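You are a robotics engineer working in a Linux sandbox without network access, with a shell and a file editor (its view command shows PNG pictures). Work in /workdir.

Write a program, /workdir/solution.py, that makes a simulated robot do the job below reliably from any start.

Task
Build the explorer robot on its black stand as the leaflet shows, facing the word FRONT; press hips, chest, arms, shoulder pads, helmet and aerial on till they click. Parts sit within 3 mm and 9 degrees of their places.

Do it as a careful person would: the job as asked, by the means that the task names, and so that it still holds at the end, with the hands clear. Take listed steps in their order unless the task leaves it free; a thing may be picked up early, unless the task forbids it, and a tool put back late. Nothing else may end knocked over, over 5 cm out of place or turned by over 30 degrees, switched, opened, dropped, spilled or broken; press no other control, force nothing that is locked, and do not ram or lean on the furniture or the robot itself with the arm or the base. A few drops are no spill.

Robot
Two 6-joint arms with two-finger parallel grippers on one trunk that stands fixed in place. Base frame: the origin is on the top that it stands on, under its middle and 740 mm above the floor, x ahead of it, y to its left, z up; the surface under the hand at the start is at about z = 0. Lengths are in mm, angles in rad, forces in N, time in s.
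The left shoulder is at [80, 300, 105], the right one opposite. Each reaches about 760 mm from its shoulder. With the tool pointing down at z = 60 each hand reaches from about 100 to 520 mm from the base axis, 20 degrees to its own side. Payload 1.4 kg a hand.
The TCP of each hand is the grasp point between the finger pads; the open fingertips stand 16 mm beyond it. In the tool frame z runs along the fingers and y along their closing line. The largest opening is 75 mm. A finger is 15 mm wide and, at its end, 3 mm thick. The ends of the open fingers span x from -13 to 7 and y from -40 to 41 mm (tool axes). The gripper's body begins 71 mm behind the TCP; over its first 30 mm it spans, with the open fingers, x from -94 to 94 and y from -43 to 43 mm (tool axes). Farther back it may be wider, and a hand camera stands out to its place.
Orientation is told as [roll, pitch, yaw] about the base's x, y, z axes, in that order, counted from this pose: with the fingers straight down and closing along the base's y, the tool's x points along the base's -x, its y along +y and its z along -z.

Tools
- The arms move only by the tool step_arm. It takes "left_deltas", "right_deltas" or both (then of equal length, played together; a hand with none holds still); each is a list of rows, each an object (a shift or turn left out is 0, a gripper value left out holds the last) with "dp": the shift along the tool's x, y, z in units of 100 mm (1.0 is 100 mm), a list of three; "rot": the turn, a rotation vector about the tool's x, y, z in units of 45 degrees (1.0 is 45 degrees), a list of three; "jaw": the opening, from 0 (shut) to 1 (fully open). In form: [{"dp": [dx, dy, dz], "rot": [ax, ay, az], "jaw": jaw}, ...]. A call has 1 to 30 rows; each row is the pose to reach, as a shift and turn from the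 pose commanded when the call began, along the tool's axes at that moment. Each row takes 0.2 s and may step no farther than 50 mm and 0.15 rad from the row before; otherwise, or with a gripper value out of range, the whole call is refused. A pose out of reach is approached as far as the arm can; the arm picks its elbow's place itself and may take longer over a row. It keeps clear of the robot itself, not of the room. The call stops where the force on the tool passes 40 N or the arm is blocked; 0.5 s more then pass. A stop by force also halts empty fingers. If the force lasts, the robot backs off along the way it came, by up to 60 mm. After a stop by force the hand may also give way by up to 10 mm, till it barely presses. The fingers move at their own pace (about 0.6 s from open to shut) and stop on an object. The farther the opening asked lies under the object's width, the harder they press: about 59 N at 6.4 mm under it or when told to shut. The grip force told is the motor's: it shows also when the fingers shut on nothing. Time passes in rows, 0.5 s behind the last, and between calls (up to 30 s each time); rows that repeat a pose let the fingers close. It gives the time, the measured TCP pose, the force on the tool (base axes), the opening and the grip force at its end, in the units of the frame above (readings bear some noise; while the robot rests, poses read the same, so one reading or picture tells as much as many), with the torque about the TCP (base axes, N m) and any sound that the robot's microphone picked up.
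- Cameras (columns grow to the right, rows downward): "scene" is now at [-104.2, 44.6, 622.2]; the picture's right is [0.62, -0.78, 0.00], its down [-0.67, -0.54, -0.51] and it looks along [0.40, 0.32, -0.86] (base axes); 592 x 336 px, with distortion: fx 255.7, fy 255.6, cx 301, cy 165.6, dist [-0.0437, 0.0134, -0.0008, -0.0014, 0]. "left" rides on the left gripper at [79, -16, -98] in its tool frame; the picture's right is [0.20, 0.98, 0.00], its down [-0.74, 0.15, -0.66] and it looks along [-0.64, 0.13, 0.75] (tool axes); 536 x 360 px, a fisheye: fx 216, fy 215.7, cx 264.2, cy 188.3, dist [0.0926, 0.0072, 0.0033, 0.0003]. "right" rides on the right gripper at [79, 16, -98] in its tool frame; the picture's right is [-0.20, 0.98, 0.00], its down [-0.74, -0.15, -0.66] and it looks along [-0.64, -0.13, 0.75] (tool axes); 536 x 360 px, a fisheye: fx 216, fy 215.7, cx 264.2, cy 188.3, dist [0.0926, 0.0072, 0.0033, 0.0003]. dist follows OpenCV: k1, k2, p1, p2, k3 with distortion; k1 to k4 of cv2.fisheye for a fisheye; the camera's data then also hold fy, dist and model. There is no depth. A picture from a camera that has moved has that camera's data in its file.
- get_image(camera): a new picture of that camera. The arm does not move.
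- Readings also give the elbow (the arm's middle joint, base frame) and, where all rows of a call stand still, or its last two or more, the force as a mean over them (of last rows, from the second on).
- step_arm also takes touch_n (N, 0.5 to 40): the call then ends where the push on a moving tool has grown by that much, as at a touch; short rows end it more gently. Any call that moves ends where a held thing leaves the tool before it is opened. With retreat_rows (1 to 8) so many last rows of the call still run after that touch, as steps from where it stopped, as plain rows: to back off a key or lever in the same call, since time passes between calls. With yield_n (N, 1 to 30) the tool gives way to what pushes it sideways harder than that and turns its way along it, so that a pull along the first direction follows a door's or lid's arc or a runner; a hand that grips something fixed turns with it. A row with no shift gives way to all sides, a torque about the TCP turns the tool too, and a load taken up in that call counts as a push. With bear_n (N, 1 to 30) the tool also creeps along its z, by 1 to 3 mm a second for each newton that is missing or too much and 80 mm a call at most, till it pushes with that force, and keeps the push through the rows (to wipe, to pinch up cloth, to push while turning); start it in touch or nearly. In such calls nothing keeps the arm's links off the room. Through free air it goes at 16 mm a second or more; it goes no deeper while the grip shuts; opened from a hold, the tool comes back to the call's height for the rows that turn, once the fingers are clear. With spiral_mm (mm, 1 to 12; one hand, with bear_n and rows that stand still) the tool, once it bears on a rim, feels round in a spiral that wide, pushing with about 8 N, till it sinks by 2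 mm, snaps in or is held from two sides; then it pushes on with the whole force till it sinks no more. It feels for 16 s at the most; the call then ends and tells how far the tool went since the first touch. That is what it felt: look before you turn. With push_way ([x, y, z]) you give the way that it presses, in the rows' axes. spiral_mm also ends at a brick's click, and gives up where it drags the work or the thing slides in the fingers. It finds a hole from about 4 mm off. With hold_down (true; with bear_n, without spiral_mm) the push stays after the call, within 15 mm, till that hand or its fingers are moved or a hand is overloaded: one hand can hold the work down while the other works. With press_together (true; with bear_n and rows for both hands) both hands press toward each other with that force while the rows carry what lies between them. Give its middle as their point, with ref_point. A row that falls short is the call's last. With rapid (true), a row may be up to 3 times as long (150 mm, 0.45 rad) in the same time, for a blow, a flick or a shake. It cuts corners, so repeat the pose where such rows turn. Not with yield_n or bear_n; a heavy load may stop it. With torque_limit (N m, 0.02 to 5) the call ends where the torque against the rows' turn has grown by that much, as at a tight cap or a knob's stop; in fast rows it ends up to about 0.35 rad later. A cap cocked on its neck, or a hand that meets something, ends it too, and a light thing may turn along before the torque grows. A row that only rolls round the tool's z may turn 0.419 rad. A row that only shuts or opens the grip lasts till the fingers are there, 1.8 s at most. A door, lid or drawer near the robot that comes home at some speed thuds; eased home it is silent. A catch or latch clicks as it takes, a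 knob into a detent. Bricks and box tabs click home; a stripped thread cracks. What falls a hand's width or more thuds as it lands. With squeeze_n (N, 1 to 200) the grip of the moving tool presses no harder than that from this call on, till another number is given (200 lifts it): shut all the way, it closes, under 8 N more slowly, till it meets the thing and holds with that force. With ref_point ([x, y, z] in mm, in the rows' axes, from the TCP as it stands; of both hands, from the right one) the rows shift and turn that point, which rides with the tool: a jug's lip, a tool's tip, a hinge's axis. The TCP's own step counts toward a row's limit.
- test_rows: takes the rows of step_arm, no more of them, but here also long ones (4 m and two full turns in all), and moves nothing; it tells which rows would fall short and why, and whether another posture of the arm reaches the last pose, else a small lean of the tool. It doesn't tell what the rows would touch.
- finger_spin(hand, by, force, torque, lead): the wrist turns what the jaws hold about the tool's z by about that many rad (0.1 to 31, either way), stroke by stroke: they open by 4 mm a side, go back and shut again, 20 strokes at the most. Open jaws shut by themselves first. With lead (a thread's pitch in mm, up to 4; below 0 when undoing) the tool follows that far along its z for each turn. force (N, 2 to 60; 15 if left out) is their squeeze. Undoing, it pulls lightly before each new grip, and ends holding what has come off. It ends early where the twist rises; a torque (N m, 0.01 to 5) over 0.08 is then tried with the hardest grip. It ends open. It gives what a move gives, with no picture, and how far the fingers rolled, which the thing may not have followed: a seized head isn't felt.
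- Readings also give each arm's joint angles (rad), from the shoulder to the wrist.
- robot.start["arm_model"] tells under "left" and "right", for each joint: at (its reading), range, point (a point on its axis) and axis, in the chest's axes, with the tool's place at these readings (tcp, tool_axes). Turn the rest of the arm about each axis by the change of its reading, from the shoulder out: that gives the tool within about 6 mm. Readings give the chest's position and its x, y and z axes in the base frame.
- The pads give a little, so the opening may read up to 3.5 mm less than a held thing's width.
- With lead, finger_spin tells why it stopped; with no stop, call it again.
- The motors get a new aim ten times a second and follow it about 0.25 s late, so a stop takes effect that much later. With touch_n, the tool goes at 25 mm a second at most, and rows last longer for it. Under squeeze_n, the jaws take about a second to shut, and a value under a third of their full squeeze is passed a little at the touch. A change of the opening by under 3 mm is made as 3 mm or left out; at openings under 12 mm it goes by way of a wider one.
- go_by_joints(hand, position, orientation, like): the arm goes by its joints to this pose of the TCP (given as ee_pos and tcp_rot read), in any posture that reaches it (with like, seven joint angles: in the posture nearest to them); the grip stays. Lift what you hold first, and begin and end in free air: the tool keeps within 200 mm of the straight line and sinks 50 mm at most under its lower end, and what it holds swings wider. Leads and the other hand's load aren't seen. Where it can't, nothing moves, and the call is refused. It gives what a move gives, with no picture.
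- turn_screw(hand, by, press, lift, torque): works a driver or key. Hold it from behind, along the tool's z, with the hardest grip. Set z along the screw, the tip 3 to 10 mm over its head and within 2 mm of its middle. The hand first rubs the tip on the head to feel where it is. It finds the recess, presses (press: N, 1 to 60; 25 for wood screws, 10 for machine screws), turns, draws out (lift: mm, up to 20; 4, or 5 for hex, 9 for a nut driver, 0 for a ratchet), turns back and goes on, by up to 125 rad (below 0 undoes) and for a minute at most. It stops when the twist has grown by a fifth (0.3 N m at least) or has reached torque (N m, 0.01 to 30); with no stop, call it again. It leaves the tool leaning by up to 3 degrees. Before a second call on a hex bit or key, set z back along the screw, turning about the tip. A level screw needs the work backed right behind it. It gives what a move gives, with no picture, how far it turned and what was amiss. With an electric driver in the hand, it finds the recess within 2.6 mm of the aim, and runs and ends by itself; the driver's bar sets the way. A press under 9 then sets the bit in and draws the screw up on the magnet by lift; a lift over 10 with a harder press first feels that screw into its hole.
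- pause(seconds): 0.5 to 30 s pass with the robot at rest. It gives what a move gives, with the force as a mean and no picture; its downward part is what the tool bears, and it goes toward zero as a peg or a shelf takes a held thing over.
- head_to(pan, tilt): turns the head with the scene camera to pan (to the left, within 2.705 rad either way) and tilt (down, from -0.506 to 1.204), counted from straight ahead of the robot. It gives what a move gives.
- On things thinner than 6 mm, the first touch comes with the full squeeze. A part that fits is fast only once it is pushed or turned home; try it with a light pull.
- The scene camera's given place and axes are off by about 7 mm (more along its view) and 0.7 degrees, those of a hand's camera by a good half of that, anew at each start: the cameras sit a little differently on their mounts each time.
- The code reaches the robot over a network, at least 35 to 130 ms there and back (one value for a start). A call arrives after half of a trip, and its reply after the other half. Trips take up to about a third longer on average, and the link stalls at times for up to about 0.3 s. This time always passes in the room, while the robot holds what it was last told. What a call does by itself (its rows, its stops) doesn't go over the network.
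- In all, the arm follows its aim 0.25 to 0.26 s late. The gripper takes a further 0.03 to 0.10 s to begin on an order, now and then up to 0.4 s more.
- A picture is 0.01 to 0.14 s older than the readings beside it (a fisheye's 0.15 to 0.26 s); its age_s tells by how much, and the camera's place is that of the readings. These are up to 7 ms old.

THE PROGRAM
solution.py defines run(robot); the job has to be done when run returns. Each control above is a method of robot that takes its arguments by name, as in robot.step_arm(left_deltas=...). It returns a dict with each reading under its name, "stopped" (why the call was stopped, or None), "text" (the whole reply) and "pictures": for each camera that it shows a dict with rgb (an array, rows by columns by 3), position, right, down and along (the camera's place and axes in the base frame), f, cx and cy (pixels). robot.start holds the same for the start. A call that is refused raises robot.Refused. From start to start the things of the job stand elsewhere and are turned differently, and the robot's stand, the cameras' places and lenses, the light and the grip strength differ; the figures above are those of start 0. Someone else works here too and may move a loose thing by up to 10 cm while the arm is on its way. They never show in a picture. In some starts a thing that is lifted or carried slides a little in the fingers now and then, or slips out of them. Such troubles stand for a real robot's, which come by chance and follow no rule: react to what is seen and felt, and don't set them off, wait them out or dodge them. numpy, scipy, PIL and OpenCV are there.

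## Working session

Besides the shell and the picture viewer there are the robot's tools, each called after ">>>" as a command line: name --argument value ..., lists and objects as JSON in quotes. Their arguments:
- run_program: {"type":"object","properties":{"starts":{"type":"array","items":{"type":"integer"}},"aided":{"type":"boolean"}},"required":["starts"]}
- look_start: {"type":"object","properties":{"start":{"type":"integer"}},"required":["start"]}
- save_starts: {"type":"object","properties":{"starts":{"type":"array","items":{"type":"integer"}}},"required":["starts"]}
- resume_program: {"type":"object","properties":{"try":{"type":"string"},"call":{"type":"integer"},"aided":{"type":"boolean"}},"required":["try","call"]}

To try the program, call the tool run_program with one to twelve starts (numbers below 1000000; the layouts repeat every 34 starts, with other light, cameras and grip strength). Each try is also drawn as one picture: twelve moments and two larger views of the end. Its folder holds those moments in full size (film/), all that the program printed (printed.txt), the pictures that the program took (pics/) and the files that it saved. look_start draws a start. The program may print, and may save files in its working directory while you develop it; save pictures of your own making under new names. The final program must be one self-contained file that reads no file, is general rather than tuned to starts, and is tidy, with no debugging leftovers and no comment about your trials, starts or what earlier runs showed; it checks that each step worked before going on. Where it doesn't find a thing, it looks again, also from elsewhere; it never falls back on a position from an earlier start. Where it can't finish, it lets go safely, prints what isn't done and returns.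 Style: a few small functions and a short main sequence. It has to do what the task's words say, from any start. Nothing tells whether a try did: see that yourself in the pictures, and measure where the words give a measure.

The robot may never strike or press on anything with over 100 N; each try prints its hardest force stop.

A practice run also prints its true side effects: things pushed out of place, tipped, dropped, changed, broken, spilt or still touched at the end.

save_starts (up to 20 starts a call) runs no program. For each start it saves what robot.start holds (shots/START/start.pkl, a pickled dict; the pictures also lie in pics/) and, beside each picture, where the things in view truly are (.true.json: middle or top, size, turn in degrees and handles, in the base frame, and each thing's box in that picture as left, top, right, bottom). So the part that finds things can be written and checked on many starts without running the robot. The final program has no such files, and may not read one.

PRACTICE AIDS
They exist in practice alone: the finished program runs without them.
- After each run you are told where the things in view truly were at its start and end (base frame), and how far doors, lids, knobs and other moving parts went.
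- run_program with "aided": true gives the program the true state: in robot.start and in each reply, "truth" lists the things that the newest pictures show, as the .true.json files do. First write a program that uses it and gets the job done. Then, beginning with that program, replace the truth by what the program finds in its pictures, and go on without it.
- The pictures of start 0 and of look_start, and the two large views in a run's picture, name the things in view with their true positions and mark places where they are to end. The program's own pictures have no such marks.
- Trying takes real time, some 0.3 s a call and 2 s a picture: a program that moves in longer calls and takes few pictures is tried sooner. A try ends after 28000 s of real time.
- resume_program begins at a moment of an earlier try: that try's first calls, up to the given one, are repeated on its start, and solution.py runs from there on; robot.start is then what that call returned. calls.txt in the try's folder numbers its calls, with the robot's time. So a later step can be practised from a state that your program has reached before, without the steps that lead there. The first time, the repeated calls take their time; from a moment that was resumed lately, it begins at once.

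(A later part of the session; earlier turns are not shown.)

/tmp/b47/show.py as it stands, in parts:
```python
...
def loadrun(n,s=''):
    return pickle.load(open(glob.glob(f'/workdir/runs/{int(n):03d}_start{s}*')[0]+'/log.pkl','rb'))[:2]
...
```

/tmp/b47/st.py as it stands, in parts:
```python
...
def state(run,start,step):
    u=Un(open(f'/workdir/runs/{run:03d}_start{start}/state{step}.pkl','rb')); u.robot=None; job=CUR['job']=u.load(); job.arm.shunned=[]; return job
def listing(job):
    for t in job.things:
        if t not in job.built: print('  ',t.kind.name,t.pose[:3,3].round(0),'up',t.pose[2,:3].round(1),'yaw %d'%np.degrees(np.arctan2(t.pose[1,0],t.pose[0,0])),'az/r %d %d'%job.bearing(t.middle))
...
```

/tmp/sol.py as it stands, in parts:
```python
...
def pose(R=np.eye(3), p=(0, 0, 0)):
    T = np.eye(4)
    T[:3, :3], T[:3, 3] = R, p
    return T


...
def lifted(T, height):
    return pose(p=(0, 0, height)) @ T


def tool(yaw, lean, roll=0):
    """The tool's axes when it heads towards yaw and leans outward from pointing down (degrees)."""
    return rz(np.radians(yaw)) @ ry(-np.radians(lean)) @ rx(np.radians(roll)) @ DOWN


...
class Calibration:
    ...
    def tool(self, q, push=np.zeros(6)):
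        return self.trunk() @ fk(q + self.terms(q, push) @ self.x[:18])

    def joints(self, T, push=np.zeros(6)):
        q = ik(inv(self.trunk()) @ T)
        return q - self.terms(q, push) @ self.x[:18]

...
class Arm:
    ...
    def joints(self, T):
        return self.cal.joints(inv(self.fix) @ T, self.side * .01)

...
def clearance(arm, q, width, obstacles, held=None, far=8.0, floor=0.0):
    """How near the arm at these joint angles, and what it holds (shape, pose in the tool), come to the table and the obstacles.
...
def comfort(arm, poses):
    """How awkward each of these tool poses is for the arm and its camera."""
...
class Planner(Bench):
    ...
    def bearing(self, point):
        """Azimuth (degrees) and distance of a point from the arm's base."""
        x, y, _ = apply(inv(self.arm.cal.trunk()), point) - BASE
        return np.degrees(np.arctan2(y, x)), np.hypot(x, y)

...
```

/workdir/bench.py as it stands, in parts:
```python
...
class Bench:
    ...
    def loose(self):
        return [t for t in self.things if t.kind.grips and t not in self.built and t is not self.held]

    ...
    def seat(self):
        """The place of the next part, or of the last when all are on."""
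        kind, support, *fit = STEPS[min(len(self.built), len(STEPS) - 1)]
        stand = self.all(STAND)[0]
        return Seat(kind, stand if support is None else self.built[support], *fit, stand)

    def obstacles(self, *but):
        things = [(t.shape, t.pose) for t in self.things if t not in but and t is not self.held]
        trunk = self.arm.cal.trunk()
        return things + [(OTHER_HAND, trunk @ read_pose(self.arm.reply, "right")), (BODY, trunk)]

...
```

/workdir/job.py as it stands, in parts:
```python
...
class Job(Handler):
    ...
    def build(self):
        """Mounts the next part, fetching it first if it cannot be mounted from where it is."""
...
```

```bash
cd /workdir && cat plan.py parts.py shapes.py; cat st.py show.py off.py
```

```text
from arm import *


def distance(a, A, b, B, far):
    """The gap between two shapes, told up to far."""
    if np.linalg.norm(apply(A, a.middle) - apply(B, b.middle)) > a.radius + b.radius + far:
        return far
    for one, T, two, U in ((a, A, b, B), (b, B, a, A)):
        dots = apply(inv(U) @ T, one.dots)
        dots = dots[((dots > two.low - far) & (dots < two.high + far)).all(1)]
        if len(dots):
            far = min(far, two.gap(np.eye(4), dots).min())
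    return far

def clearance(arm, q, width, obstacles, held=None, far=8.0, floor=0.0):
    """How near the arm at these joint angles, and what it holds (shape, pose in the tool), come to the table and the obstacles.

    From parts that are high up on the figure, all but the fingers have to keep some millimetres more."""
    T = arm.tool(q)
    balls, radii = links(q)
    balls = apply(arm.cal.trunk(), balls)
    bodies = lambda spare: [(gripper(round(width), spare), T), (wrist(spare), T)] + ([(held[0], T @ held[1])] if held else [])
    gap = min(far, *[apply(U, shape.points)[:, 2].min() + floor for shape, U in bodies(0)])
    for other, V in obstacles:
        spare = 6 if V[2, 3] > 70 else 0
        if other is not BODY and (np.linalg.norm(balls - apply(V, other.middle), axis=1) - radii).min() < other.radius + far + spare:
            gap = min(gap, (other.gap(V, balls) - radii).min() - spare)
        for shape, U in bodies(spare):
            gap = min(gap, distance(shape, U, other, V, max(gap, 0)))
        if gap < 0:
            break
    return gap

def route(arm, goal, width, obstacles, held=None):
    """Corners of a free way in joint space from where the arm is to goal, or None."""
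    ends = [(arm.tool(q), clearance(arm, q, width, obstacles, held, 20)) for q in (arm.q, goal)]

    def free(a, b):
        n = int(np.abs(b - a) @ SWEEP / 12.5) + 1
        for k in np.random.default_rng(0).permutation(n) + .5:
            q = a + (b - a) * k / n
            need = min([room] + [gap - 3 + caution * np.linalg.norm(difference(arm.tool(q), T) * [1, 1, 1, 100, 100, 100]) for T, gap in ends])
            if (need < room or k % 2 < 1) and clearance(arm, q, width, obstacles, held, need + .1) < need:
                return False
        return True

    rng = np.random.default_rng(1)
    about = lambda q, spread: np.clip(q + rng.normal(0, spread, 6), LIMITS[:, 0] + .06, LIMITS[:, 1] - .06)
    for (room, caution), attempt in itertools.product(((20, .15), (11, .05)), range(100)):
        height = (0, 90, 130, 180, 240, 300, 360)[attempt] if attempt < 7 else rng.uniform(100, 380)
        way = [arm.q, raised(arm.q, height), raised(goal, height), goal]
        if attempt >= 7 and attempt % 3 == 0:
            way[1:3] = way[1:2] * rng.integers(2) + [about((way[1] + way[2]) / 2, .25)] + way[2:3] * rng.integers(2)
        elif attempt >= 7 and attempt % 3 == 1:
            way[2:3] = raised(beside := about(goal, .08), height), beside
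        elif attempt >= 7:
            way[1:2] = (beside := about(arm.q, .08)), raised(beside, height)
        if all(free(a, b) for a, b in zip(way, way[1:])):
            for k in range(len(way) - 2, 0, -1):
                if free(way[k - 1], way[k + 1]):
                    del way[k]
            return way[1:]

class Grasp:
    """The tool's pose in a part's frame."""

    def __init__(self, kind, G, width, drawback):
        self.kind, self.G, self.width, self.drawback = kind, G, width, drawback

    @cached_property
    def fits(self):
        """Whether the hand keeps clear of the rest of the part; a flag's cloth may be turned aside a little."""
        near = lambda shape: distance(shape, self.G, self.kind.shape, np.eye(4), 5)
        shut, ajar = (self.width + extra for extra in ((6, 16) if self.kind is FLAG else (1, 10)))
        return near(gripper(round(shut))) > -.2 and near(gripper(round(ajar))) > 2.5 and near(WRIST) > 4

@lru_cache(None)
def grasps(kind):
    found = []
    for point, axis, width, drawback in kind.grips:
        for y in (axis, -axis)[:1 if kind.round else 2]:
            for lean in np.radians(range(0, 360, 4)):
                z = turn(y * lean) @ (X if y[2] else -Z)
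                for depth, cost in ((3, 0), (8, 1), (11.5, 5)):
                    G = pose(np.array([np.cross(y, z), y, z]).T, point - z * depth)
                    rise = max(0, 2.5 - apply(G, gripper(20).points[:16])[:, 2].min())
                    rise *= rise < 12 and z[2] < -.2
                    found.append(Grasp(kind, lifted(G, rise), width, drawback + cost + rise / 5))
    return found

def comfort(arm, poses):
    """How awkward each of these tool poses is for the arm and its camera."""
    q, up = ik(inv(arm.cal.trunk()) @ poses) - arm.cal.x[:6], poses[:, 2]
    lowest = (up[:, :3] @ np.vstack([gripper(20).points[:16], WRIST.points[:8]]).T).min(1) + up[:, 3]
    lean, room = np.degrees(np.arctan2(-up[:, 0], -up[:, 2])), margin(q)
    cost = ((lean - 30) / 20) ** 2 + 6 * np.abs(up[:, 1]) + 3 * np.maximum(0, 1 - room / .3) + 6 * np.maximum(0, q[:, 2] - 2.4)
    cost += np.maximum(0, 55 - up @ LENS[:, 3]) / 10 + (q[:, 5] / 1.6) ** 2 + 2 * np.maximum(0, 2.5 - lowest)
    possible = (room > .06) & (lowest > 0) & (up[:, 2] < -.2) & (np.abs(up[:, 1]) < .5) & (up[:, 0] < .8)
    return np.where(possible, cost + arm.dislike(poses), np.inf)

def way_out(arm, T, width, obstacles, need, length=40):
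    """A pose to which the open hand can draw back straight from T, or None."""
    back = -T[:3, 2]
    for way in (back, unit(back + [0, 0, 1]), np.array([0, 0, 1.]), unit(back * [1, 1, .2])):
        end = pose(p=way * length) @ T
        path = [arm.joints(U) for U in between(T, end, 14)]
        if all(margin(q) > .04 and clearance(arm, q, width, obstacles, far=need + .1, floor=2) > need for q in path):
            return end

def way_clear(arm, obstacles):
    """Joint angles a short way off, in the direction in which the hand gets clear of things best."""
    J = jac(arm.q) * np.array([1, 1, 1, 60, 60, 60])[:, None]
    ways = unit(np.random.default_rng(0).normal(size=(120, 6)) * [1, 1, 1, .3, .3, .3]) * 35
    ends = np.clip(arm.q + ways @ J @ np.linalg.inv(J.T @ J + 100 * np.eye(6)), LIMITS[:, 0] + .04, LIMITS[:, 1] - .04)
    return max(ends, key=lambda end: sum(clearance(arm, q, arm.width, obstacles, far=15) for q in np.linspace(arm.q, end, 5)[1:]))
from fit import *

RACK_HOLES = np.array([(0, -32, 4), (0, 32, 4)])
SLANT = [unit(X + Y), unit(X - Y)]

class Kind:
    """A sort of part: its shape, and where it can be gripped as (point, closing axis, width, drawback)."""

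    def __init__(self, name, solids, grips=(), turns=1, mouth=0, lean=0):
        self.name, self.shape, self.grips, self.turns = name, Shape(*solids), grips, turns
        self.mouth, self.round = np.array([0, 0, mouth]), turns > 4
        self.lean = moved(np.eye(4), np.r_[0, 0, 0, 0, lean, 0], self.mouth)
        self.spins = [pose(rz(2 * np.pi * k / turns)) for k in range(turns)]
        self.paints = np.setdiff1d(self.shape.paint, [HOLE])

    @cached_property
    def inside(self):
        """Points that fill the part."""
        points = np.random.default_rng(0).uniform(self.shape.low, self.shape.high, (20000, 3))
        return points[self.shape.gap(np.eye(4), points) < 0]

    @cached_property
    def centre(self):
        return self.inside.mean(0) * ([0, 0, 1] if self.round else 1)

    def tilted(self, T, axis):
        """The part, resting at T, tilted about an axis by most of what would tip it over."""
        poses = [moved(T, np.r_[0 * Z, axis * a], apply(T, self.centre)) for a in np.radians(range(0, 72, 3))]
        rises = [-apply(U, self.shape.points)[:, 2].min() for U in poses]
        k = int(.75 * np.argmax(np.diff(rises, append=-9) < 0))
        return lifted(poses[k], rises[k])

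    @cached_property
    def rests(self):
        """The poses in which it can lie on the table, each with how far it may tip from there."""
        shape, centre, found = self.shape, self.centre, []
        for normal in ConvexHull(shape.points).equations[:, :3]:
            R = Rot.align_vectors([-Z], [normal])[0].as_matrix()
            points = (shape.points - centre) @ R.T
            height = -points[:, 2].min()
            foot = ConvexHull(points[points[:, 2] < .4 - height, :2], qhull_options="QJ")
            lean = -foot.equations[:, 2].max() / height
            if lean > .02:
                found.append((-lean, len(found), pose(R, (0, 0, height) - R @ centre * Z)))
        rests = []
        for lean, _, T in sorted(found):
            if all(T[2, :3] @ S[:3, :3] @ U[2, :3] < .965 for U, _ in rests for S in self.spins):
                rests.append((T, -lean))
        return rests

class Thing:
    def __init__(self, kind, T):
        self.kind, self.shape, self.pose = kind, kind.shape, T

    @property
    def middle(self):
        return apply(self.pose, self.shape.middle)

    @property
    def upright(self):
        return self.pose[2, 2] > .97

    @property
    def freedom(self):
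        """How firmly a fit is held to the thing's pose: one that lies, or stands in a hole, may lean."""
        return STANDING if self.upright and self.pose[2, 3] < 2 else LEANING

def socket(z, width):
    return "hole", block(z, z + .05, width, width)

def bore(z, width, **at):
    return "hole", rod(z, z + .05, width, **at)

def arm_kind(name, s):
    x = s * 18.2
    return Kind(name, [("white", block(63, 75, 17, 16.6, x=s * .5)), ("white", block(18, 75, 18, 18, 1.4, x=x)),
                       ("white", block(0, 18, 20, 45, 3.3, x=x, y=-11.5)), ("grey", block(0, 22, 20, 20, 2.6, x=x, y=-44)),
                       socket(75, 7.9), bore(22, 8.6, x=x, y=-44)],
                [((s * 6, 0, 68), Y, 18, 0), ((x, 0, 62), Y, 18, 1), ((s * 9.6, 0, 69), X, 35, 1), ((x, 0, 40), Y, 18, 4)], mouth=63, lean=-s * .06)

BOOT = Kind("boot", [("purple", block(0, 8.8, 28, 44, 3, y=-4) + ring(16, 24, 26, 2.5, y=1)),
                     ("grey", block(0, 4.8, 22, 9.3, 2, y=-29.4) + ring(8.8, 22, 3.2, 1.5, y=-27.8)), socket(16, 10.3)],
            [((0, 0, 7), X, 28, 0), ((0, -8, 6), Y, 52, 8)])
KNEE = [(s * w / 2, y, z) for z, w, out in ((24, 9, -15), (33, 17.5, -20.6), (43.6, 12.4, -15.7)) for y in (out, -11.5) for s in (-1, 1)]
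SHIN = Kind("shin", [("white", ring(0, 28, 29, 4) + ring(15.5, 28, 31, 4, y=1) + ring(44, 22.3, 23.4, 3.2)), ("purple", KNEE), socket(44, 10.3)],
            [((0, 0, 14), X, 28, 0), ((0, 1, 12), Y, 31, 6)])
THIGH = Kind("thigh", [("grey", ring(0, 22, 22, 4) + ring(18, 26, 26, 4) + ring(36, 22, 22, 4)), socket(36, 10.3)],
             [((0, 0, 18), X, 26, 0), ((0, 0, 18), Y, 26, 0)], 4)
HIPS = Kind("hips", [("white", block(0, 12, 68, 28, 4) + ring(20, 58.5, 26.4, 4)), ("white", peg(20, 50, 11.6, 2.5)),
                     ("orange", block(2, 16.5, 15.6, 6, y=-14.6))],
            [((0, -1.8, 10), Y, 31.6, 0), ((0, 0, 33), X, 11.6, 1), ((0, 0, 33), Y, 11.6, 1)])
WAIST = Kind("waist", [("black", ring(0, 30, 22, 4) + ring(8, 34, 26, 4) + ring(16, 30, 22, 4)), socket(16, 12.3)],
             [((0, 0, 8), X, 34, 0), ((0, 0, 8), Y, 26, 0)], 2)
CHEST = Kind("chest", [("purple", ring(0, 45.5, 30, 4) + ring(26, 60, 36, 5, y=-1) + ring(46, 56, 30, 5)), ("grey", peg(46, 58, 9.6, 2.4)),
                       ("white", block(20, 35.5, 23.5, 6, y=-18.1)), ("grey", block(6, 12, 24, 28, y=30)), ("grey", peg(12, 24.5, 7.2, 2.5, y=32.3))]
             + [("grey", solid) for s in (-1, 1) for solid in (block(14, 30, 19, 20, x=s * 36.8), peg(30, 53.7, 7.1, 2.4, x=s * 39))],
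             [((0, -2, 30), Y, 38, 0), ((0, 0, 55), X, 9.6, 3), ((0, 0, 55), Y, 9.6, 3), ((38, 0, 24), Y, 20, 6), ((-38, 0, 24), Y, 20, 6),
              ((0, 34, 9), X, 24, 6), ((0, 0, 5), X, 51, 8)])
RIGHT_ARM, LEFT_ARM = arm_kind("right arm", -1), arm_kind("left arm", 1)
PAD = Kind("shoulder pad", [("orange", block(0, 10, 20, 28, 3) + ring(16, 14.3, 18.5, 3))], [((0, 0, 7), X, 20, 0), ((0, 0, 7), Y, 28, 0)], 2)
BACKPACK = Kind("backpack", [("grey", block(0, 22, 59, 24, 4)), bore(22, 16.8, x=18), bore(22, 16.8, x=-18)],
                [((0, 0, 14), X, 59, 0), ((0, 0, 14), Y, 24, 0), ((0, 6, 16), X, 59, 1), ((0, -6, 16), X, 59, 1)], 2)
TANK = Kind("tank", [("blue", disc(0, 13.5) + rod(1.3, 36.2, 16) + disc(42.2, 9.2)), ("grey", rod(42.2, 46, 5))], [((0, 0, 32), X, 16, 0), ((0, 0, 23), Z, 46, 6)], 24)
HELMET = Kind("helmet", [("white", ring(0, 24.3, 24.3, 4.3) + block(8, 23, 32, 30, 4.7) + ring(30, 22.4, 22.4, 4.4)), ("white", peg(30, 38.4, 6.1, 2)),
                         ("visor", block(11.2, 20, 22, 5, y=-14.6))],
              [((0, 0, 15), X, 32, 0), ((0, -1, 15), Y, 32, 0)] + [((0, 0, 15), axis, 37.2, 4) for axis in SLANT])
RODS = [[(s * x, y, z) for x, z in ((8.2, 7.6), (5.6, 10), (23.9, 24.8), (21.3, 27.4)) for y in (-2.1, 2.1)] for s in (-1, 1)]
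AERIAL = Kind("aerial", [("orange", block(0, 13.6, 16, 16, 2))] + [("orange", solid) for solid in RODS],
              [((0, 0, 8), Y, 16, 0), ((0, 0, 14.5), Y, 16, 1), ((0, 0, 24.8), X, 47.8, 12)], 2)
CLOTH = Shape(("green", [(x, y, z) for y in (-.5, .5) for x, z in ((4, 63), (4, 86), (32, 74.5))]))
FLAG = Kind("flag", [("grey", rod(0, 88, 8)), *CLOTH.solids],
            [((0, 0, 76), rz(a) @ Y, 8, 6 * abs(a)) for a in np.radians(range(-30, 31, 10))]
            + [((0, 0, 30), rz(a) @ Y, 8, 2) for a in np.radians(range(0, 180, 30))]
            + [((0, y, z), X, 8, 3) for y in (-2, 2) for z in (32, 44)])
LANTERN = Kind("lantern", [("black", rod(0, 26.7, 7.8)), ("yellow", rod(26.7, 44, 14)), ("yellow", disc(44, 14) + rod(52.4, 57, 22))],
               [((0, 0, 36), X, 14, 1), ((0, 0, 55), X, 22, 0)], 24)
STAND = Kind("stand", [("black", ring(0, 132, 96, 17, y=-4) + ring(16, 124.4, 88.4, 15, y=-4))] + [("grey", peg(16, 124.2, 9.5, 3, x=x)) for x in (-21, 21)])
LEAFLET = Kind("leaflet", [("white", [(x, y, z) for x in (-210, 210) for y, z in ((-96, 0), (96, 0), (50, 265), (45, 265))])])
RACK = Kind("rack", [("black", block(0, 20, 28, 96, 3)), bore(20, 9.4, y=32), bore(20, 9.4, y=-32)], turns=2)

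# The leaflet's steps: the part's kind, the step that carries it (None: the stand), its seat on that,
# how far above the seat it begins to engage, and whether it clicks.
STEPS = [(BOOT, None, (-21, 0, 16), 108, False), (BOOT, None, (21, 0, 16), 108, False),
         (SHIN, None, (-21, 0, 32), 92, False), (SHIN, None, (21, 0, 32), 92, False),
         (THIGH, None, (-21, 0, 76), 48, False), (THIGH, None, (21, 0, 76), 48, False),
         (HIPS, None, (0, 0, 112.5), 11.7, True), (WAIST, 6, (0, 0, 19.6), 30.4, False), (CHEST, 6, (0, 0, 36), 14, True),
         (RIGHT_ARM, 8, (-39, 0, -32), 22.7, True), (LEFT_ARM, 8, (39, 0, -32), 22.7, True),
         (PAD, 8, (-39, 0, 43), 10.7, True), (PAD, 8, (39, 0, 43), 10.7, True),
         (BACKPACK, 8, (0, 32.3, 12), 12.5, False), (TANK, 13, (-18, 0, 6), 16, False), (TANK, 13, (18, 0, 6), 16, False),
         (HELMET, 8, (0, 0, 46), 12, True), (AERIAL, 16, (0, 0, 30), 8.4, True),
         (LANTERN, 10, (18.2, -44, 4), 18, False), (FLAG, 9, (-18.2, -44, 4), 18, False)]
from calib import *

# Each paint's tint on an upright face (log red/green, log blue/green, log brightness, all against the mat's colour)
# and how far hue and brightness stray from that.
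TINTS = {"white": (0, -.03, .3, .07, .4), "grey": (-.04, -.02, -.15, .07, .35), "black": (-.03, .02, -.85, .08, .35),
         "purple": (.44, .7, -.2, .2, .6), "orange": (.52, -.58, -.25, .17, .6), "blue": (-.68, .19, -.3, .16, .6),
         "yellow": (.14, -.92, 0, .18, .6), "green": (-.27, -.56, -.25, .13, .6), "mat": (-.32, -.09, -.7, .07, .5),
         "wood": (.13, -.22, -.05, .055, .6), "visor": (-.5, .2, -.6, .3, .5), "hole": (0, 0, -1.3, .3, .6), "any": (0, 0, 0, 9, 9)}
PAINTS, PALETTE = list(TINTS), np.float32(list(TINTS.values()))
MAT, WOOD, HOLE, ANY = (PAINTS.index(name) for name in ("mat", "wood", "hole", "any"))

def likeness(tints, paint, rise=None):
    """From 0 to 1, how like a paint the tints are; rise is the upward part of the face's normal, if that is known."""
    p = PALETTE[paint]
    shade = tints[..., 2] - p[..., 2] - .55 * (.5 if rise is None else rise)
    d = ((tints[..., 0] - p[..., 0]) ** 2 + (tints[..., 1] - p[..., 1]) ** 2) / p[..., 3] ** 2
    return (1 + (d + (shade / p[..., 4]) ** 2 * (.3 if rise is None else 1)) / 6) ** -2

def tint(pic, mat_colour):
    logs = np.log(cv2.GaussianBlur(pic.rgb, (0, 0), .7) / mat_colour * [.7, 1, .9] + .08)
    red, blue = logs[..., 0] - logs[..., 1], logs[..., 2] - logs[..., 1]
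    red = np.where(pic.rgb[..., 0] > 245, np.maximum(red, np.minimum(-.6 * blue, .13)), red)
    pic.tints = np.dstack([red, blue, logs.mean(-1)]).astype(np.float32)

def ring(z, wx, wy, c=0.0, x=0.0, y=0.0):
    """Corners of a level rectangle, cut off by c."""
    a, b = wx / 2, wy / 2
    return [(x + i * u, y + j * v, z) for u, v in ([(a - c, b), (a, b - c)] if c else [(a, b)]) for i in (-1, 1) for j in (-1, 1)]

def disc(z, d, x=0.0, y=0.0):
    return [(x + d / 2 * np.cos(a), y + d / 2 * np.sin(a), z) for a in np.arange(16) * np.pi / 8]

def block(z0, z1, *size, **at):
    return ring(z0, *size, **at) + ring(z1, *size, **at)

def rod(z0, z1, d, **at):
    return disc(z0, d, **at) + disc(z1, d, **at)

def peg(z0, z1, w, tip, **at):
    return block(z0, z1 - tip, w, w, **at) + ring(z1, w - 2 * tip * .6, w - 2 * tip * .6, **at)

class Shape:
    """A union of painted convex solids."""

    def __init__(self, *solids):
        self.solids = solids
        self.points = np.vstack([p for _, p in solids]).astype(float)
        planes, first, paint, edges, start = [], [], [], [], 0
        for name, points in solids:
            hull = ConvexHull(points)
            alike = (np.abs(hull.equations[:, None] - hull.equations) < [.02, .02, .02, .3]).all(-1)
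            faces, face = np.unique(alike.argmax(1), return_inverse=True)
            for i, corners in enumerate(hull.simplices):
                for k, j in enumerate(hull.neighbors[i]):
                    if face[i] < face[j]:
                        edges.append([*np.delete(corners, k) + start, face[i] + len(planes), face[j] + len(planes)])
            first.append(len(planes)); planes += list(hull.equations[faces]); paint += [PAINTS.index(name)] * len(faces)
            start += len(points)
        self.planes, self.first, self.paint, self.edges = map(np.array, (planes, first, paint, edges))
        self.solid = np.searchsorted(self.first, np.arange(len(planes)), "right") - 1
        self.low, self.high = self.points.min(0), self.points.max(0)
        ends = self.points[self.edges[:, :2]]
        dots = np.vstack([np.linspace(a, b, int(np.linalg.norm(b - a) / 7) + 2) for a, b in ends])
        self.dots = dots[np.unique(np.rint(dots / 3), axis=0, return_index=True)[1]]
        self.middle, self.radius = (self.low + self.high) / 2, np.linalg.norm(self.high - self.low) / 2

    def cast(self, T, origin, rays):
        """Distance along each ray to the shape standing at T (inf for a miss), and the face that it meets."""
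        o, r = (origin - T[:3, 3]) @ T[:3, :3], rays @ T[:3, :3]
        reach, face = np.full(len(r), np.inf), np.zeros(len(r), int)
        v = self.middle - o
        near = np.nonzero(v @ v - np.maximum(r @ v, 0) ** 2 < self.radius ** 2)[0]
        if len(near):
            slope = (r[near] @ self.planes[:, :3].T).astype(np.float32) + np.float32(1e-9)
            t = -(self.planes[:, :3] @ o + self.planes[:, 3]).astype(np.float32) / slope
            enter = np.where(slope < 0, t, -np.inf)
            a = np.maximum.reduceat(enter, self.first, 1)
            a[(a > np.minimum.reduceat(np.where(slope > 0, t, np.inf), self.first, 1)) | (a < 0)] = np.inf
            reach[near] = a.min(1)
            face[near] = np.where(self.solid == a.argmin(1)[:, None], enter, -np.inf).argmax(1)
        return reach, face

    def gap(self, T, points):
        """How far points lie outside the shape (at least); below zero inside."""
        local = (points - T[:3, 3]) @ T[:3, :3]
        return np.maximum.reduceat(local @ self.planes[:, :3].T + self.planes[:, 3], self.first, -1).min(-1)

FINGER = [(14.7, -3.8, 6.3, .1, 2.6), (8.7, -11, 6.1, .3, 3.8), (-6.3, -23.3, 6, .6, 5.9), (-23.3, -33.7, 8.6, .5, 9.1),
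          (-46.3, -51, 9.4, 1.1, 17.4), (-63, -56, 11, 1, 24)]

FINGERTIP = np.array([1, 0, 14.7])

def finger_solids(width, count):
    cuts = [[[(x, s * (width / 2 + gap + t), z) for x in (a, b) for t in (0, thick)] for z, a, b, gap, thick in FINGER] for s in (-1, 1)]
    return [("any", c[k] + c[k + 1]) for c in cuts for k in range(count)]

@lru_cache(200)
def gripper(width, spare=0):
    """The fingers at an opening, and the body behind them with room to spare round it, in the tool frame."""
    return Shape(*finger_solids(width, 5), ("any", block(-100, spare - 63, 106 + 2 * spare, max(86, width + 50) + 2 * spare, x=-41)))

@lru_cache(2)
def wrist(spare):
    """The camera, its bracket and the hand's motor."""
    return Shape(("any", apply(LENS, np.array(block(-24 - spare, 3 + spare, 24 + 2 * spare, 24 + 2 * spare)))),
                 ("any", block(-135 - spare, spare - 100, 76 + 2 * spare, 30 + 2 * spare, x=34, y=-16)), ("any", rod(-200, -100, 78 + 2 * spare, x=-44)))

LENS = pose(np.array([[.203, -.738, -.643], [.979, .153, .133], [0, -.657, .754]]), (79, -16, -98))
WRIST = wrist(0)
OTHER_HAND = Shape(*[(paint, np.array(points) * [1, -1, 1]) for paint, points in gripper(75).solids + WRIST.solids])
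BODY = Shape(*[("any", solid) for solid in (
    rod(0, 60, 132, x=60, y=300), rod(60, 165, 148, x=60, y=300), block(0, 4, 76, 216, x=50, y=300),
    rod(0, 165, 180, x=60, y=-300), block(0, 4, 130, 260, x=50, y=-300), rod(0, 600, 120, x=-12, y=-8))])
from show import *
def state(run,start,step):
    u=Un(open(f'/workdir/runs/{run:03d}_start{start}/state{step}.pkl','rb')); u.robot=None; job=CUR['job']=u.load(); job.arm.shunned=[]; job.other_hand=getattr(job,'other_hand',pose(p=(299,-241,150))); return job
def listing(job):
    for t in job.things:
        if t not in job.built: print('  ',t.kind.name,t.pose[:3,3].round(0),'up',t.pose[2,:3].round(1),'yaw %d'%np.degrees(np.arctan2(t.pose[1,0],t.pose[0,0])),'az/r %d %d'%job.bearing(t.middle))
lean=lambda T:round(np.degrees(np.arctan2(-T[2,0],-T[2,2])))
def tellplan(p,T=None): print(p and ('cost %.1f w %d'%(p.cost,p.width),p.goal is not None and p.goal[:3,3].round(),p.first[:3,3].round()))
def final(run,start,step,k=-1):
    job=state(run,start,step); shots,log=loadrun(run,start)
    job.things=list(job.built)
    for n,T in shots[k][1]:
        if not any(t.kind.name==n and np.linalg.norm(t.pose[:3,3]-T[:3,3])<8 for t in job.built): job.things.append(Thing(ALL[n],T))
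    return job,shots,log
def live(job,shot):
    p=copy.copy(shot[0]); p.rgb=p.rgb.astype(np.float32); tint(p,job.arm.mat_colour); p.blockers=p.blockers[:1]; return p
from devrun import *
from look import virt
from mont import *
import glob
def loadrun(n,s=''):
    return pickle.load(open(glob.glob(f'/workdir/runs/{int(n):03d}_start{s}*')[0]+'/log.pkl','rb'))[:2]
def overlay(shot,k=2):
    p,things,held,in_hand,idx=shot[:5]
    im=up(p.rgb[:,:,::-1].copy(),k); p=copy.copy(p); p.rgb=p.rgb.astype(np.float32)
    L=[(ALL[n].shape,T) for n,T in things if n!=held and n in ALL]
    if held: L.append((ALL[held].shape,p.tool@in_hand))
    p.blockers=p.blockers[:1]
    for s,T in L:
        if np.linalg.norm(T[:3,3]-p.pose[:3,3])>330 or not p.shows(p.project(apply(T,s.middle)),-40): continue
        for u in Outline(s,T,p,[o for o in L if o[1] is not T],3).uv: cv2.circle(im,(int((u[0]+.5)*k*8-4),int((u[1]+.5)*k*8-4)),6,(0,255,255),-1,cv2.LINE_AA,3)
    return im
if __name__=='__main__':
    shots,log=loadrun(*sys.argv[1].split(':'))
    ims=[overlay(shots[int(i)])[80:640,236:836] for i in sys.argv[2:]]
    print(len(shots)); mont(ims,min(3,len(ims)))
"""offline helpers: load a survey, calibrate, align truth"""
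from devrun import *
import glob
def load_survey(n):
    f=sorted(glob.glob(f'/workdir/runs/*_start{n}/survey.pkl'))[-1]
    pics,mount0=pickle.load(open(f,'rb'))
    for p in pics: p.rgb=p.rgb.astype(np.float32)
    arm=Arm.__new__(Arm); arm.fix=np.eye(4); arm.mat=None; arm.cal=Calibration(mount0); arm.side=np.zeros(6); arm.q=pics[-1].q; arm.width=75
    return arm,pics
def load_sv(n):
    u=Un(open(f'/workdir/sv{n}.pkl','rb')); arm,pics,done,things=u.load()
    for p in pics: p.rgb=p.rgb.astype(np.float32); tint(p,arm.mat_colour)
    return arm,pics,done,things
def draw(pic,items,scale=1,base=None):
    im=np.clip(pic.rgb if base is None else base,0,255).astype(np.uint8); im=cv2.resize(im,None,fx=scale,fy=scale,interpolation=cv2.INTER_CUBIC)
    for sh,T,*c in items:
        q=copy.copy(pic); q.blockers=(); q.own=None
        for u,v in Outline(sh,T,q,spacing=2.5/scale).uv:
            im[int((v+.5)*scale),int((u+.5)*scale)]=c[0] if c else (255,0,0)
    return im
def sheet(ims,cols,name='v/a.png'):
    ims=list(ims)
    while len(ims)%cols: ims.append(np.zeros_like(ims[0]))
    cv2.imwrite(name,np.vstack([np.hstack(ims[i:i+cols]) for i in range(0,len(ims),cols)])[...,::-1])
```

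```bash
cd /workdir && cat > t99.py <<'E'
"""dry planner from the state 0 of a run: t99.py RUN:start [step]"""
from st import *
import t10
from t10 import Dry
t10.V='-v' in sys.argv
def poke_cost(job,thing):
    arm, corner = job.arm, np.array([FINGER[0][2], 0, FINGER[0][0]])
    top = thing.pose @ pose(p=thing.shape.high * Z)
    for h in (0,180,90,270):
        poses = np.array([top @ pose(tool(h, lean)) @ pose(p=-corner) for lean in range(0, 73, 6)])
        c=comfort(arm, poses) + comfort(arm, lifted(poses, 25))
        print('    poke',h,c.round(1),[round(clearance(arm, arm.joints(lifted(T, 15)), 16, job.obstacles()),1) if k<np.inf else None for T,k in zip(poses,c)])
if __name__=='__main__':
    run,start=map(int,sys.argv[1].split(':')); first=int(sys.argv[2]) if len(sys.argv)>2 and sys.argv[2]!='-v' else 0
    job=state(run,start,first); job.__class__=Dry; print('stand',job.all(STAND)[0].pose[:3,3],job.bearing(job.all(STAND)[0].middle)); listing(job)
    for step in range(first,20):
        try:
            job.build()
            if step in (9,10): poke_cost(job,job.built[-1])
        except Trouble as e:
            print('  FAIL',step,repr(e)); s=job.seat(); t=[t for t in job.loose() if t.kind is s.kind][0]; t.pose=s.at(); job.built.append(t)
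E
python3 t99.py 54:20 -v
```

```text
stand [327.95  477.249  -0.   ] (np.float64(32.63741182682072), np.float64(313.61334299266997))
   stand [328. 477.  -0.] up [0. 0. 1.] yaw -91 az/r 32 313
   leaflet [544. 373.   0.] up [0. 0. 1.] yaw -85 az/r 7 490
   boot [176. 377.   0.] up [-0. -0.  1.] yaw -94 az/r 32 127
   shoulder pad [222. 279.  -0.] up [-0.  0.  1.] yaw -121 az/r -10 165
   shoulder pad [238. 215.  -0.] up [ 0. -0.  1.] yaw -50 az/r -27 202
   boot [327. 590.   0.] up [-0. -0.  1.] yaw -109 az/r 47 383
   shin [228. 487.   0.] up [-0.  0.  1.] yaw -105 az/r 47 243
   waist [284. 676.   0.] up [ 0. -0.  1.] yaw -83 az/r 58 429
   shin [333. 373.   0.] up [-0.  0.  1.] yaw -92 az/r 13 278
   left arm [162. 204.  -0.] up [-0.  0.  1.] yaw -111 az/r -53 133
   thigh [368. 303.   0.] up [-0.  0.  1.] yaw -134 az/r 0 308
   backpack [311. 273.   0.] up [-0.  0.  1.] yaw -87 az/r -8 254
   tank [314. 212.   0.] up [-0.  0.  1.] yaw -97 az/r -20 273
   aerial [345. 775.   0.] up [-0.  0.  1.] yaw -68 az/r 58 545
   thigh [408. 641.   0.] up [-0.  0.  1.] yaw -127 az/r 43 480
   tank [324. 165.   0.] up [-0. -0.  1.] yaw -88 az/r -28 301
   rack [378. 123.   0.] up [-0.  0.  1.] yaw 88 az/r -30 369
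   hips [167. 590.   0.] up [0. 0. 1.] yaw -118 az/r 69 300
   chest [513. 689.   0.] up [-0.  0.  1.] yaw -127 az/r 39 594
   right arm [165. 674.   0.] up [-0. -0.  1.] yaw -102 az/r 77 388
   flag [409. 123.   4.] up [-0.1 -0.   1. ] yaw -92 az/r -29 405
   lantern [346. 124.   4.] up [-0. -0.  1.] yaw -86 az/r -32 342
   0 boot cost 6.5 w 28 lean 32 at [ 0. -2. 18.] rel 48 yaw -1
   1 move boot [253. 106.] up [0. 0. 1.] cost 16.0 w 52 lean 0 0
   1 boot cost 6.0 w 28 lean 32 at [ 0. -2. 18.] rel 48 yaw -1
   2 shin cost 3.8 w 28 lean 24 at [ 0. -3. 21.] rel 32 yaw -1
   3 shin cost 3.9 w 28 lean 32 at [ 0. -2. 18.] rel 32 yaw -1
   4 thigh cost 1.0 w 26 lean 24 at [-0. -3. 25.] rel 0 yaw -1
   5 thigh cost 1.0 w 26 lean 28 at [-0. -4. 25.] rel 0 yaw -1
   6 move aerial [368. 281.] up [0. 0. 1.] cost 1.4 w 16 lean 32 32
   6 hips cost 1.2 w 31.6 lean 28 at [ 1. -2. 18.] rel 0 yaw 89
   7 waist cost 6.2 w 26 lean 32 at [ 4. -0. 18.] rel 0 yaw 89
   8 chest cost 2.9 w 38 lean 36 at [ 5. -2. 36.] rel 0 yaw 89
   9 right arm cost 4.2 w 18 lean 32 at [-17.   0.  65.] rel 0 yaw 89
    poke 0 [inf inf inf inf inf inf inf inf inf inf inf inf inf] [None, None, None, None, None, None, None, None, None, None, None, None, None]
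    poke 180 [ inf  inf  inf  inf  inf  3.9  2.5  2.   2.4  3.6  5.3  7.2 10.2] [None, None, None, None, None, np.float64(5.8), np.float64(5.5), np.float64(5.0), np.float64(4.8), np.float64(5.3), np.float64(5.7), np.float64(5.9), np.float64(5.5)]
    poke 90 [inf inf inf inf 3.6 1.4 0.6 1.2 2.  3.3 4.9 6.8 9.1] [None, None, None, None, np.float64(5.7), np.float64(5.7), np.float64(5.4), np.float64(5.0), np.float64(4.9), np.float64(5.3), np.float64(5.7), np.float64(5.8), np.float64(5.4)]
    poke 270 [inf inf inf inf inf inf inf inf inf inf inf inf inf] [None, None, None, None, None, None, None, None, None, None, None, None, None]
   10 move left arm [336.  18.] up [0. 0. 1.] cost 2.5 w 35 lean 12 12
   10 left arm cost 12.0 w 18 lean 44 at [24.  0. 46.] rel 0 yaw 89
    poke 0 [inf inf inf inf inf inf inf inf inf inf inf inf inf] [None, None, None, None, None, None, None, None, None, None, None, None, None]
    poke 180 [inf inf inf inf inf inf inf inf inf inf inf inf inf] [None, None, None, None, None, None, None, None, None, None, None, None, None]
    poke 90 [inf inf inf inf 2.1 0.5 0.4 0.9 1.8 3.1 4.7 6.6 8.9] [None, None, None, None, np.float64(5.7), np.float64(5.7), np.float64(5.5), np.float64(5.0), np.float64(4.9), np.float64(5.3), np.float64(5.7), np.float64(5.8), np.float64(5.5)]
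    poke 270 [inf inf inf inf inf inf inf inf inf inf inf inf inf] [None, None, None, None, None, None, None, None, None, None, None, None, None]
   11 shoulder pad cost 5.2 w 28 lean 32 at [ 2. -0. 18.] rel 0 yaw 89
  FAIL 12 Trouble('the shoulder pad cannot be brought to its place')
   13 backpack cost 2.6 w 59 lean 20 at [ 0.  5. 19.] rel 0 yaw -1
   14 tank cost 1.4 w 16 lean 28 at [-0. -4. 39.] rel 0 yaw -1
   15 tank cost 1.0 w 16 lean 28 at [-0. -4. 39.] rel 0 yaw -1
  FAIL 16 Trouble('no helmet is to be seen')Traceback (most recent call last):
  File "/workdir/t99.py", line 18, in <module>
    job.build()
    ~~~~~~~~~^^
  File "/workdir/job.py", line 412, in build
    raise Trouble(f"no {seat.kind.name} is to be seen")
arm.Trouble: no helmet is to be seen

During handling of the above exception, another exception occurred:

Traceback (most recent call last):
  File "/workdir/t99.py", line 21, in <module>
    print('  FAIL',step,repr(e)); s=job.seat(); t=[t for t in job.loose() if t.kind is s.kind][0]; t.pose=s.at(); job.built.append(t)
                                                  ~~~~~~~~~~~~~~~~~~~~~~~~~~~~~~~~~~~~~~~~~~~~^^^
IndexError: list index out of range
```

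```bash
cd /workdir && cat kin.py | sed -n 1,146p; python3 - <<'E'
from st import *
shots,log=loadrun(54,21)
print(log[200][0],log[200][2].keys())
for i,(name,kw,r) in enumerate(log[195:275],195):
    if name=='step_arm':
        print(i,len(kw['left_deltas']),kw.get('squeeze_n'),'q',np.round(np.delete(r['left_joint angles'],2),3),'p',r['left_ee_pos'],'w',r['left_width'],(r['stopped'] or '')[:30], 'reach' in r['text'])
    else: print(i,name)
E
```

```text
import copy
import itertools
from collections import namedtuple
from contextlib import suppress
from dataclasses import dataclass, replace
from functools import cached_property, lru_cache, partial

import cv2
import numpy as np
from scipy.spatial import ConvexHull
from scipy.spatial.transform import Rotation as Rot

# ---------------------------------------------------------------- poses and the left arm's kinematics

X, Y, Z = np.eye(3)
DOWN = np.diag([-1.0, 1.0, -1.0])
BASE, HAND = np.array([60.0, 300, 105]), np.array([-44, 0, -166.25])
SWEEP = np.array([500, 500, 400, 250, 200, 120])  # about how far the hand moves for a radian of each joint
# The elbow is kept off its full stretch, where the arm does not follow its rows.
LIMITS = np.array([[-2.583, 3.019], [-1.536, 2.059], [0.42, 3.054], [-1.536, 1.536], [0.035, 3.107], [-2.059, 2.059]])


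def note(*words):
    print(*[np.round(w, 2) if isinstance(w, (float, np.ndarray)) else w for w in words])


def rx(a):
    c, s = np.cos(a), np.sin(a)
    return np.array([[1, 0, 0], [0, c, -s], [0, s, c]])


def ry(a):
    c, s = np.cos(a), np.sin(a)
    return np.array([[c, 0, s], [0, 1, 0], [-s, 0, c]])


def rz(a):
    c, s = np.cos(a), np.sin(a)
    return np.array([[c, -s, 0], [s, c, 0], [0, 0, 1]])


def pose(R=np.eye(3), p=(0, 0, 0)):
    T = np.eye(4)
    T[:3, :3], T[:3, 3] = R, p
    return T


def inv(T):
    return pose(T[:3, :3].T, -T[:3, :3].T @ T[:3, 3])


def apply(T, points):
    return points @ T[:3, :3].T + T[:3, 3]


def unit(v):
    return v / np.linalg.norm(v, axis=-1, keepdims=True)


def turn(w):
    return Rot.from_rotvec(w).as_matrix()


def rotvec(T):
    return Rot.from_matrix(T[:3, :3]).as_rotvec()


def difference(A, B):
    """The shift and the rotation vector that lead from pose B to pose A."""
    return np.r_[A[:3, 3] - B[:3, 3], rotvec(A[:3, :3] @ B[:3, :3].T)]


def shifted(T, d):
    return pose(turn(d[3:]) @ T[:3, :3], T[:3, 3] + d[:3])


def moved(T, d, pivot):
    return pose(p=pivot + d[:3]) @ pose(turn(d[3:])) @ pose(p=-pivot) @ T


def lifted(T, height):
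    return pose(p=(0, 0, height)) @ T


def tool(yaw, lean, roll=0):
    """The tool's axes when it heads towards yaw and leans outward from pointing down (degrees)."""
    return rz(np.radians(yaw)) @ ry(-np.radians(lean)) @ rx(np.radians(roll)) @ DOWN


def chain(q):
    """The tool's pose, and a point and the axis of each joint."""
    A = rz(-q[0])
    shoulder = BASE + A @ [20, 0, 0]
    elbow = shoulder + A @ ry(q[1]) @ [0, 0, 264]
    wrist = elbow + A @ ry(q[1] + q[2] - np.pi / 2) @ [245, 0, 60]
    B = A @ ry(q[1] + q[2] + q[3] - np.pi)
    knuckle = wrist + B @ [0, 0, -74]
    C = B @ rx(q[4] - np.pi / 2) @ rz(q[5])
    return (pose(C @ DOWN, knuckle + C @ HAND), np.array([BASE, shoulder, elbow, wrist, knuckle, knuckle]),
            np.array([-Z, A[:, 1], A[:, 1], A[:, 1], B[:, 0], C[:, 2]]))


def fk(q):
    return chain(q)[0]


def jac(q, point=np.zeros(3)):
    """How a point of the tool shifts, and the tool turns, with each joint."""
    T, points, axes = chain(q)
    return np.vstack([np.cross(axes, apply(T, point) - points).T, axes.T])


def links(q):
    """Middles and radii of balls that hold the elbow, the forearm and the wrist motors."""
    _, points, axes = chain(q)
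    forearm = points[3] - np.outer(np.linspace(0, 245, 9), rz(-q[0]) @ ry(q[1] + q[2] - np.pi / 2) @ X)
    return np.vstack([forearm, points[2], points[4], points[4] + 58 * axes[4]]), np.array([42, 40, 38, 38, 38, 40, 45, 55, 58, 58, 42, 42])


def weight_lever(q):
    """The lever of the hand's weight about each joint."""
    return -jac(q, np.array([-40, 0, -110]))[2]


def ik(T):
    """Joint angles for a tool pose, or for a list of them; not a number where it is out of reach."""
    C = T[..., :3, :3] @ DOWN
    x, y, z = (T[..., :3, 3] - C @ HAND - BASE).T
    yaw, rows = np.arctan2(y, x), np.moveaxis(C, (-2, -1), (0, 1))
    ahead, side = np.cos(yaw) * rows[0] + np.sin(yaw) * rows[1], np.cos(yaw) * rows[1] - np.sin(yaw) * rows[0]
    pitch, forearm = np.arctan2(ahead[2], rows[2, 2]), np.hypot(245, 60)
    out, up = np.hypot(x, y) + 74 * np.sin(pitch) - 20, z + 74 * np.cos(pitch)
    with np.errstate(invalid="ignore"):
        bend = np.arccos((out ** 2 + up ** 2 - 264 ** 2 - forearm ** 2) / (2 * 264 * forearm))
    shoulder = np.arctan2(out, up) - np.arctan2(forearm * np.sin(bend), 264 + forearm * np.cos(bend))
    elbow = bend + np.arctan2(60, 245)
    return np.array([-yaw, shoulder, elbow, pitch + np.pi - shoulder - elbow, np.arccos(np.clip(side[2], -1, 1)), np.arctan2(side[0], side[1])]).T


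def margin(q):
    """How far the joints keep from their stops; below zero where they cannot take these angles."""
    return np.fmax(np.minimum(q - LIMITS[:, 0], LIMITS[:, 1] - q).min(-1), -1)


def read_pose(reply, hand="left"):
    return pose(Rot.from_euler("xyz", reply[f"{hand}_tcp_rot"]).as_matrix() @ DOWN, reply[f"{hand}_ee_pos"])
go_by_joints dict_keys(['stopped', 'text', 't', 'left_ee_pos', 'left_tcp_rot', 'left_wrist_force', 'left_ft_torque', 'left_width', 'left_gripper_force', 'left_joint angles', 'left_elbow', 'right_ee_pos', 'right_tcp_rot', 'right_wrist_force', 'right_ft_torque', 'right_width', 'right_gripper_force', 'right_joint angles', 'right_elbow', 'chest position', 'chest axes', 'head pan, tilt'])
195 get_image
196 30 None q [-0.133  0.405  1.253  0.761  1.497 -0.12 ] p [555.8, 359.1, 177.0] w 74.9  False
197 10 None q [ 0.087  0.595  0.97   0.805  1.555 -0.01 ] p [606.3, 250.6, 182.5] w 74.9  False
198 get_image
199 12 None q [-0.117  0.983  0.675  0.737  1.56  -0.009] p [675.9, 370.4, 84.3] w 74.9  False
200 go_by_joints
201 4 None q [-0.115  0.997  0.641  0.756  1.56  -0.01 ] p [677.4, 369.8, 85.8] w 74.9  False
202 get_image
203 12 None q [-0.12   0.935  0.946  0.389  1.045 -0.44 ] p [696.0, 309.1, 67.0] w 25.1  False
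204 get_image
205 8 None q [-0.094  1.1    0.707  0.438  1.061 -0.415] p [723.7, 296.8, 52.9] w 25.1  False
206 3 None q [-0.087  1.103  0.702  0.442  1.061 -0.415] p [724.0, 292.2, 52.7] w 25.1  False
207 3 None q [-0.087  1.108  0.703  0.438  1.063 -0.415] p [723.8, 292.6, 48.0] w 25.1  False
208 10 5 q [-0.087  1.112  0.716  0.438  1.063 -0.415] p [721.4, 292.6, 40.8] w 0.0  False
209 2 200 q [-0.089  1.115  0.71   0.44   1.065 -0.415] p [722.0, 293.3, 40.6] w 25.1  False
210 8 None q [-0.12   0.946  0.944  0.393  1.045 -0.44 ] p [695.1, 309.3, 60.6] w 25.1  False
211 15 None q [ 0.087  0.614  0.899  0.84   1.557 -0.01 ] p [610.6, 249.9, 194.0] w 74.5  False
212 get_image
213 12 None q [-0.136  0.824  1.124  0.354  1.559 -0.01 ] p [667.8, 381.1, 57.3] w 74.5  False
214 get_image
215 16 None q [ 0.182  0.696  0.742  0.977  1.562 -0.002] p [602.0, 199.7, 190.4] w 74.5  False
216 get_image
217 13 None q [-0.138  0.929  0.855  0.634  1.56  -0.016] p [663.9, 382.5, 60.4] w 74.5  False
218 get_image
219 10 None q [-0.162  1.035  0.918  0.129  1.072  0.222] p [729.1, 319.9, 61.4] w 24.7  False
220 get_image
221 12 None q [-0.14   1.272  0.504  0.283  1.087  0.241] p [760.6, 311.5, 51.8] w 24.7  False
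222 3 None q [-0.131  1.3    0.48   0.3    1.089  0.241] p [760.0, 304.4, 40.6] w 24.7  False
223 3 None q [-0.131  1.297  0.478  0.307  1.087  0.241] p [759.3, 304.3, 42.2] w 24.7  False
224 3 None q [-0.131  1.288  0.447  0.326  1.087  0.241] p [761.3, 304.6, 58.3] w 24.7  False
225 3 None q [-0.129  1.314  0.464  0.309  1.086  0.246] p [759.5, 302.7, 35.9] w 24.7  False
226 3 None q [-0.133  1.306  0.469  0.314  1.086  0.246] p [758.8, 306.0, 38.7] w 24.7  False
227 3 None q [-0.134  1.311  0.452  0.323  1.086  0.246] p [759.5, 306.2, 42.1] w 24.7  False
228 3 None q [-0.134  1.297  0.459  0.312  1.086  0.246] p [760.8, 306.4, 49.6] w 24.7  False
229 10 5 q [-0.133  1.295  0.429  0.323  1.084  0.246] p [763.0, 306.0, 62.3] w 0.0  False
230 2 200 q [-0.133  1.279  0.471  0.323  1.084  0.246] p [758.7, 305.5, 54.4] w 25.1  False
231 14 None q [-0.164  1.019  0.906  0.154  1.059  0.23 ] p [727.3, 319.2, 72.8] w 25.1  False
232 20 None q [ 0.08   0.775  0.641  1.     1.557 -0.014] p [622.3, 252.9, 181.8] w 74.9  False
233 get_image
234 12 None q [-0.11   0.916  0.932  0.508  1.562 -0.019] p [676.4, 367.4, 54.5] w 74.9  False
235 get_image
236 16 None q [ 0.098  0.948  0.529  1.154  1.562 -0.009] p [609.2, 245.4, 110.8] w 74.9  False
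237 get_image
238 20 None q [-0.126  0.838  1.047  0.466  1.56  -0.01 ] p [662.9, 374.5, 62.5] w 74.9  False
239 get_image
240 11 None q [-0.161  1.033  0.916  0.133  1.079  0.222] p [729.3, 320.1, 62.7] w 25.1  False
241 get_image
242 12 None q [-0.138  1.253  0.552  0.257  1.093  0.239] p [759.5, 310.8, 48.7] w 25.1  False
243 3 None q [-0.129  1.265  0.538  0.264  1.093  0.244] p [759.6, 303.9, 46.2] w 25.1  False
244 10 5 q [-0.129  1.265  0.527  0.271  1.091  0.243] p [760.0, 304.5, 49.2] w 0.8  False
245 2 200 q [-0.129  1.258  0.531  0.267  1.091  0.243] p [760.2, 304.6, 53.1] w 24.7  False
246 10 None q [-0.159  1.012  0.946  0.112  1.07   0.227] p [727.5, 317.5, 67.6] w 24.7  False
247 22 None q [ 0.082  0.658  0.965  0.836  1.553 -0.012] p [604.5, 252.9, 146.5] w 74.9  False
248 get_image
249 12 None q [-0.12   1.007  0.735  0.682  1.56  -0.017] p [675.3, 373.0, 53.2] w 74.9  False
250 get_image
251 30 None q [-0.543  0.192  1.864  0.543  1.435 -0.272] p [410.5, 499.0, 75.5] w 58.1  False
252 6 None q [-0.609  0.068  2.051  0.504  1.412 -0.316] p [363.4, 496.0, 62.2] w 58.1  False
253 get_image
254 7 None q [-0.595  0.176  2.075  0.368  1.415 -0.298] p [380.2, 501.4, 28.4] w 58.1  False
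255 4 None q [-0.599  0.178  2.073  0.37   1.401 -0.298] p [380.8, 499.9, 28.1] w 58.1  False
256 2 200 q [-0.599  0.176  2.073  0.37   1.401 -0.298] p [380.9, 500.2, 28.6] w 30.8  False
257 get_image
258 6 None q [-0.597  0.143  2.012  0.471  1.401 -0.298] p [380.1, 498.8, 51.4] w 30.8  False
259 30 None q [0.23  0.159 1.487 1.148 1.948 0.922] p [424.7, 244.1, 171.0] w 30.8  False
260 2 None q [0.23  0.159 1.489 1.145 1.948 0.923] p [425.5, 243.8, 170.9] w 30.8  False
261 get_image
262 5 None q [0.236 0.152 1.56  1.093 1.951 0.942] p [423.4, 242.5, 154.5] w 30.8  False
263 get_image
264 20 None q [0.234 0.187 1.559 1.08  1.958 0.941] p [428.1, 242.9, 144.0] w 30.8  False
265 10 None q [0.234 0.195 1.559 1.082 1.958 0.944] p [428.0, 243.1, 140.3] w 30.8  False
266 get_image
267 3 None q [0.236 0.148 1.621 1.021 1.96  0.953] p [426.6, 242.3, 141.0] w 30.8  False
268 2 None q [0.237 0.145 1.634 1.012 1.957 0.951] p [425.6, 241.7, 138.7] w 30.8  False
269 2 None q [0.237 0.147 1.639 1.014 1.953 0.953] p [424.2, 241.1, 136.8] w 30.8  False
270 2 None q [0.237 0.145 1.644 1.011 1.953 0.951] p [423.6, 241.3, 135.6] w 30.8  False
271 2 None q [0.239 0.148 1.648 1.009 1.953 0.951] p [423.1, 241.2, 133.3] w 30.8  False
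272 3 None q [0.237 0.143 1.639 1.005 1.96  0.953] p [426.0, 242.0, 138.3] w 30.8  False
273 2 None q [0.237 0.143 1.635 1.007 1.962 0.953] p [426.7, 242.6, 139.5] w 30.8  False
274 2 None q [0.237 0.141 1.635 1.007 1.962 0.953] p [426.6, 242.5, 139.6] w 39.9  False
```

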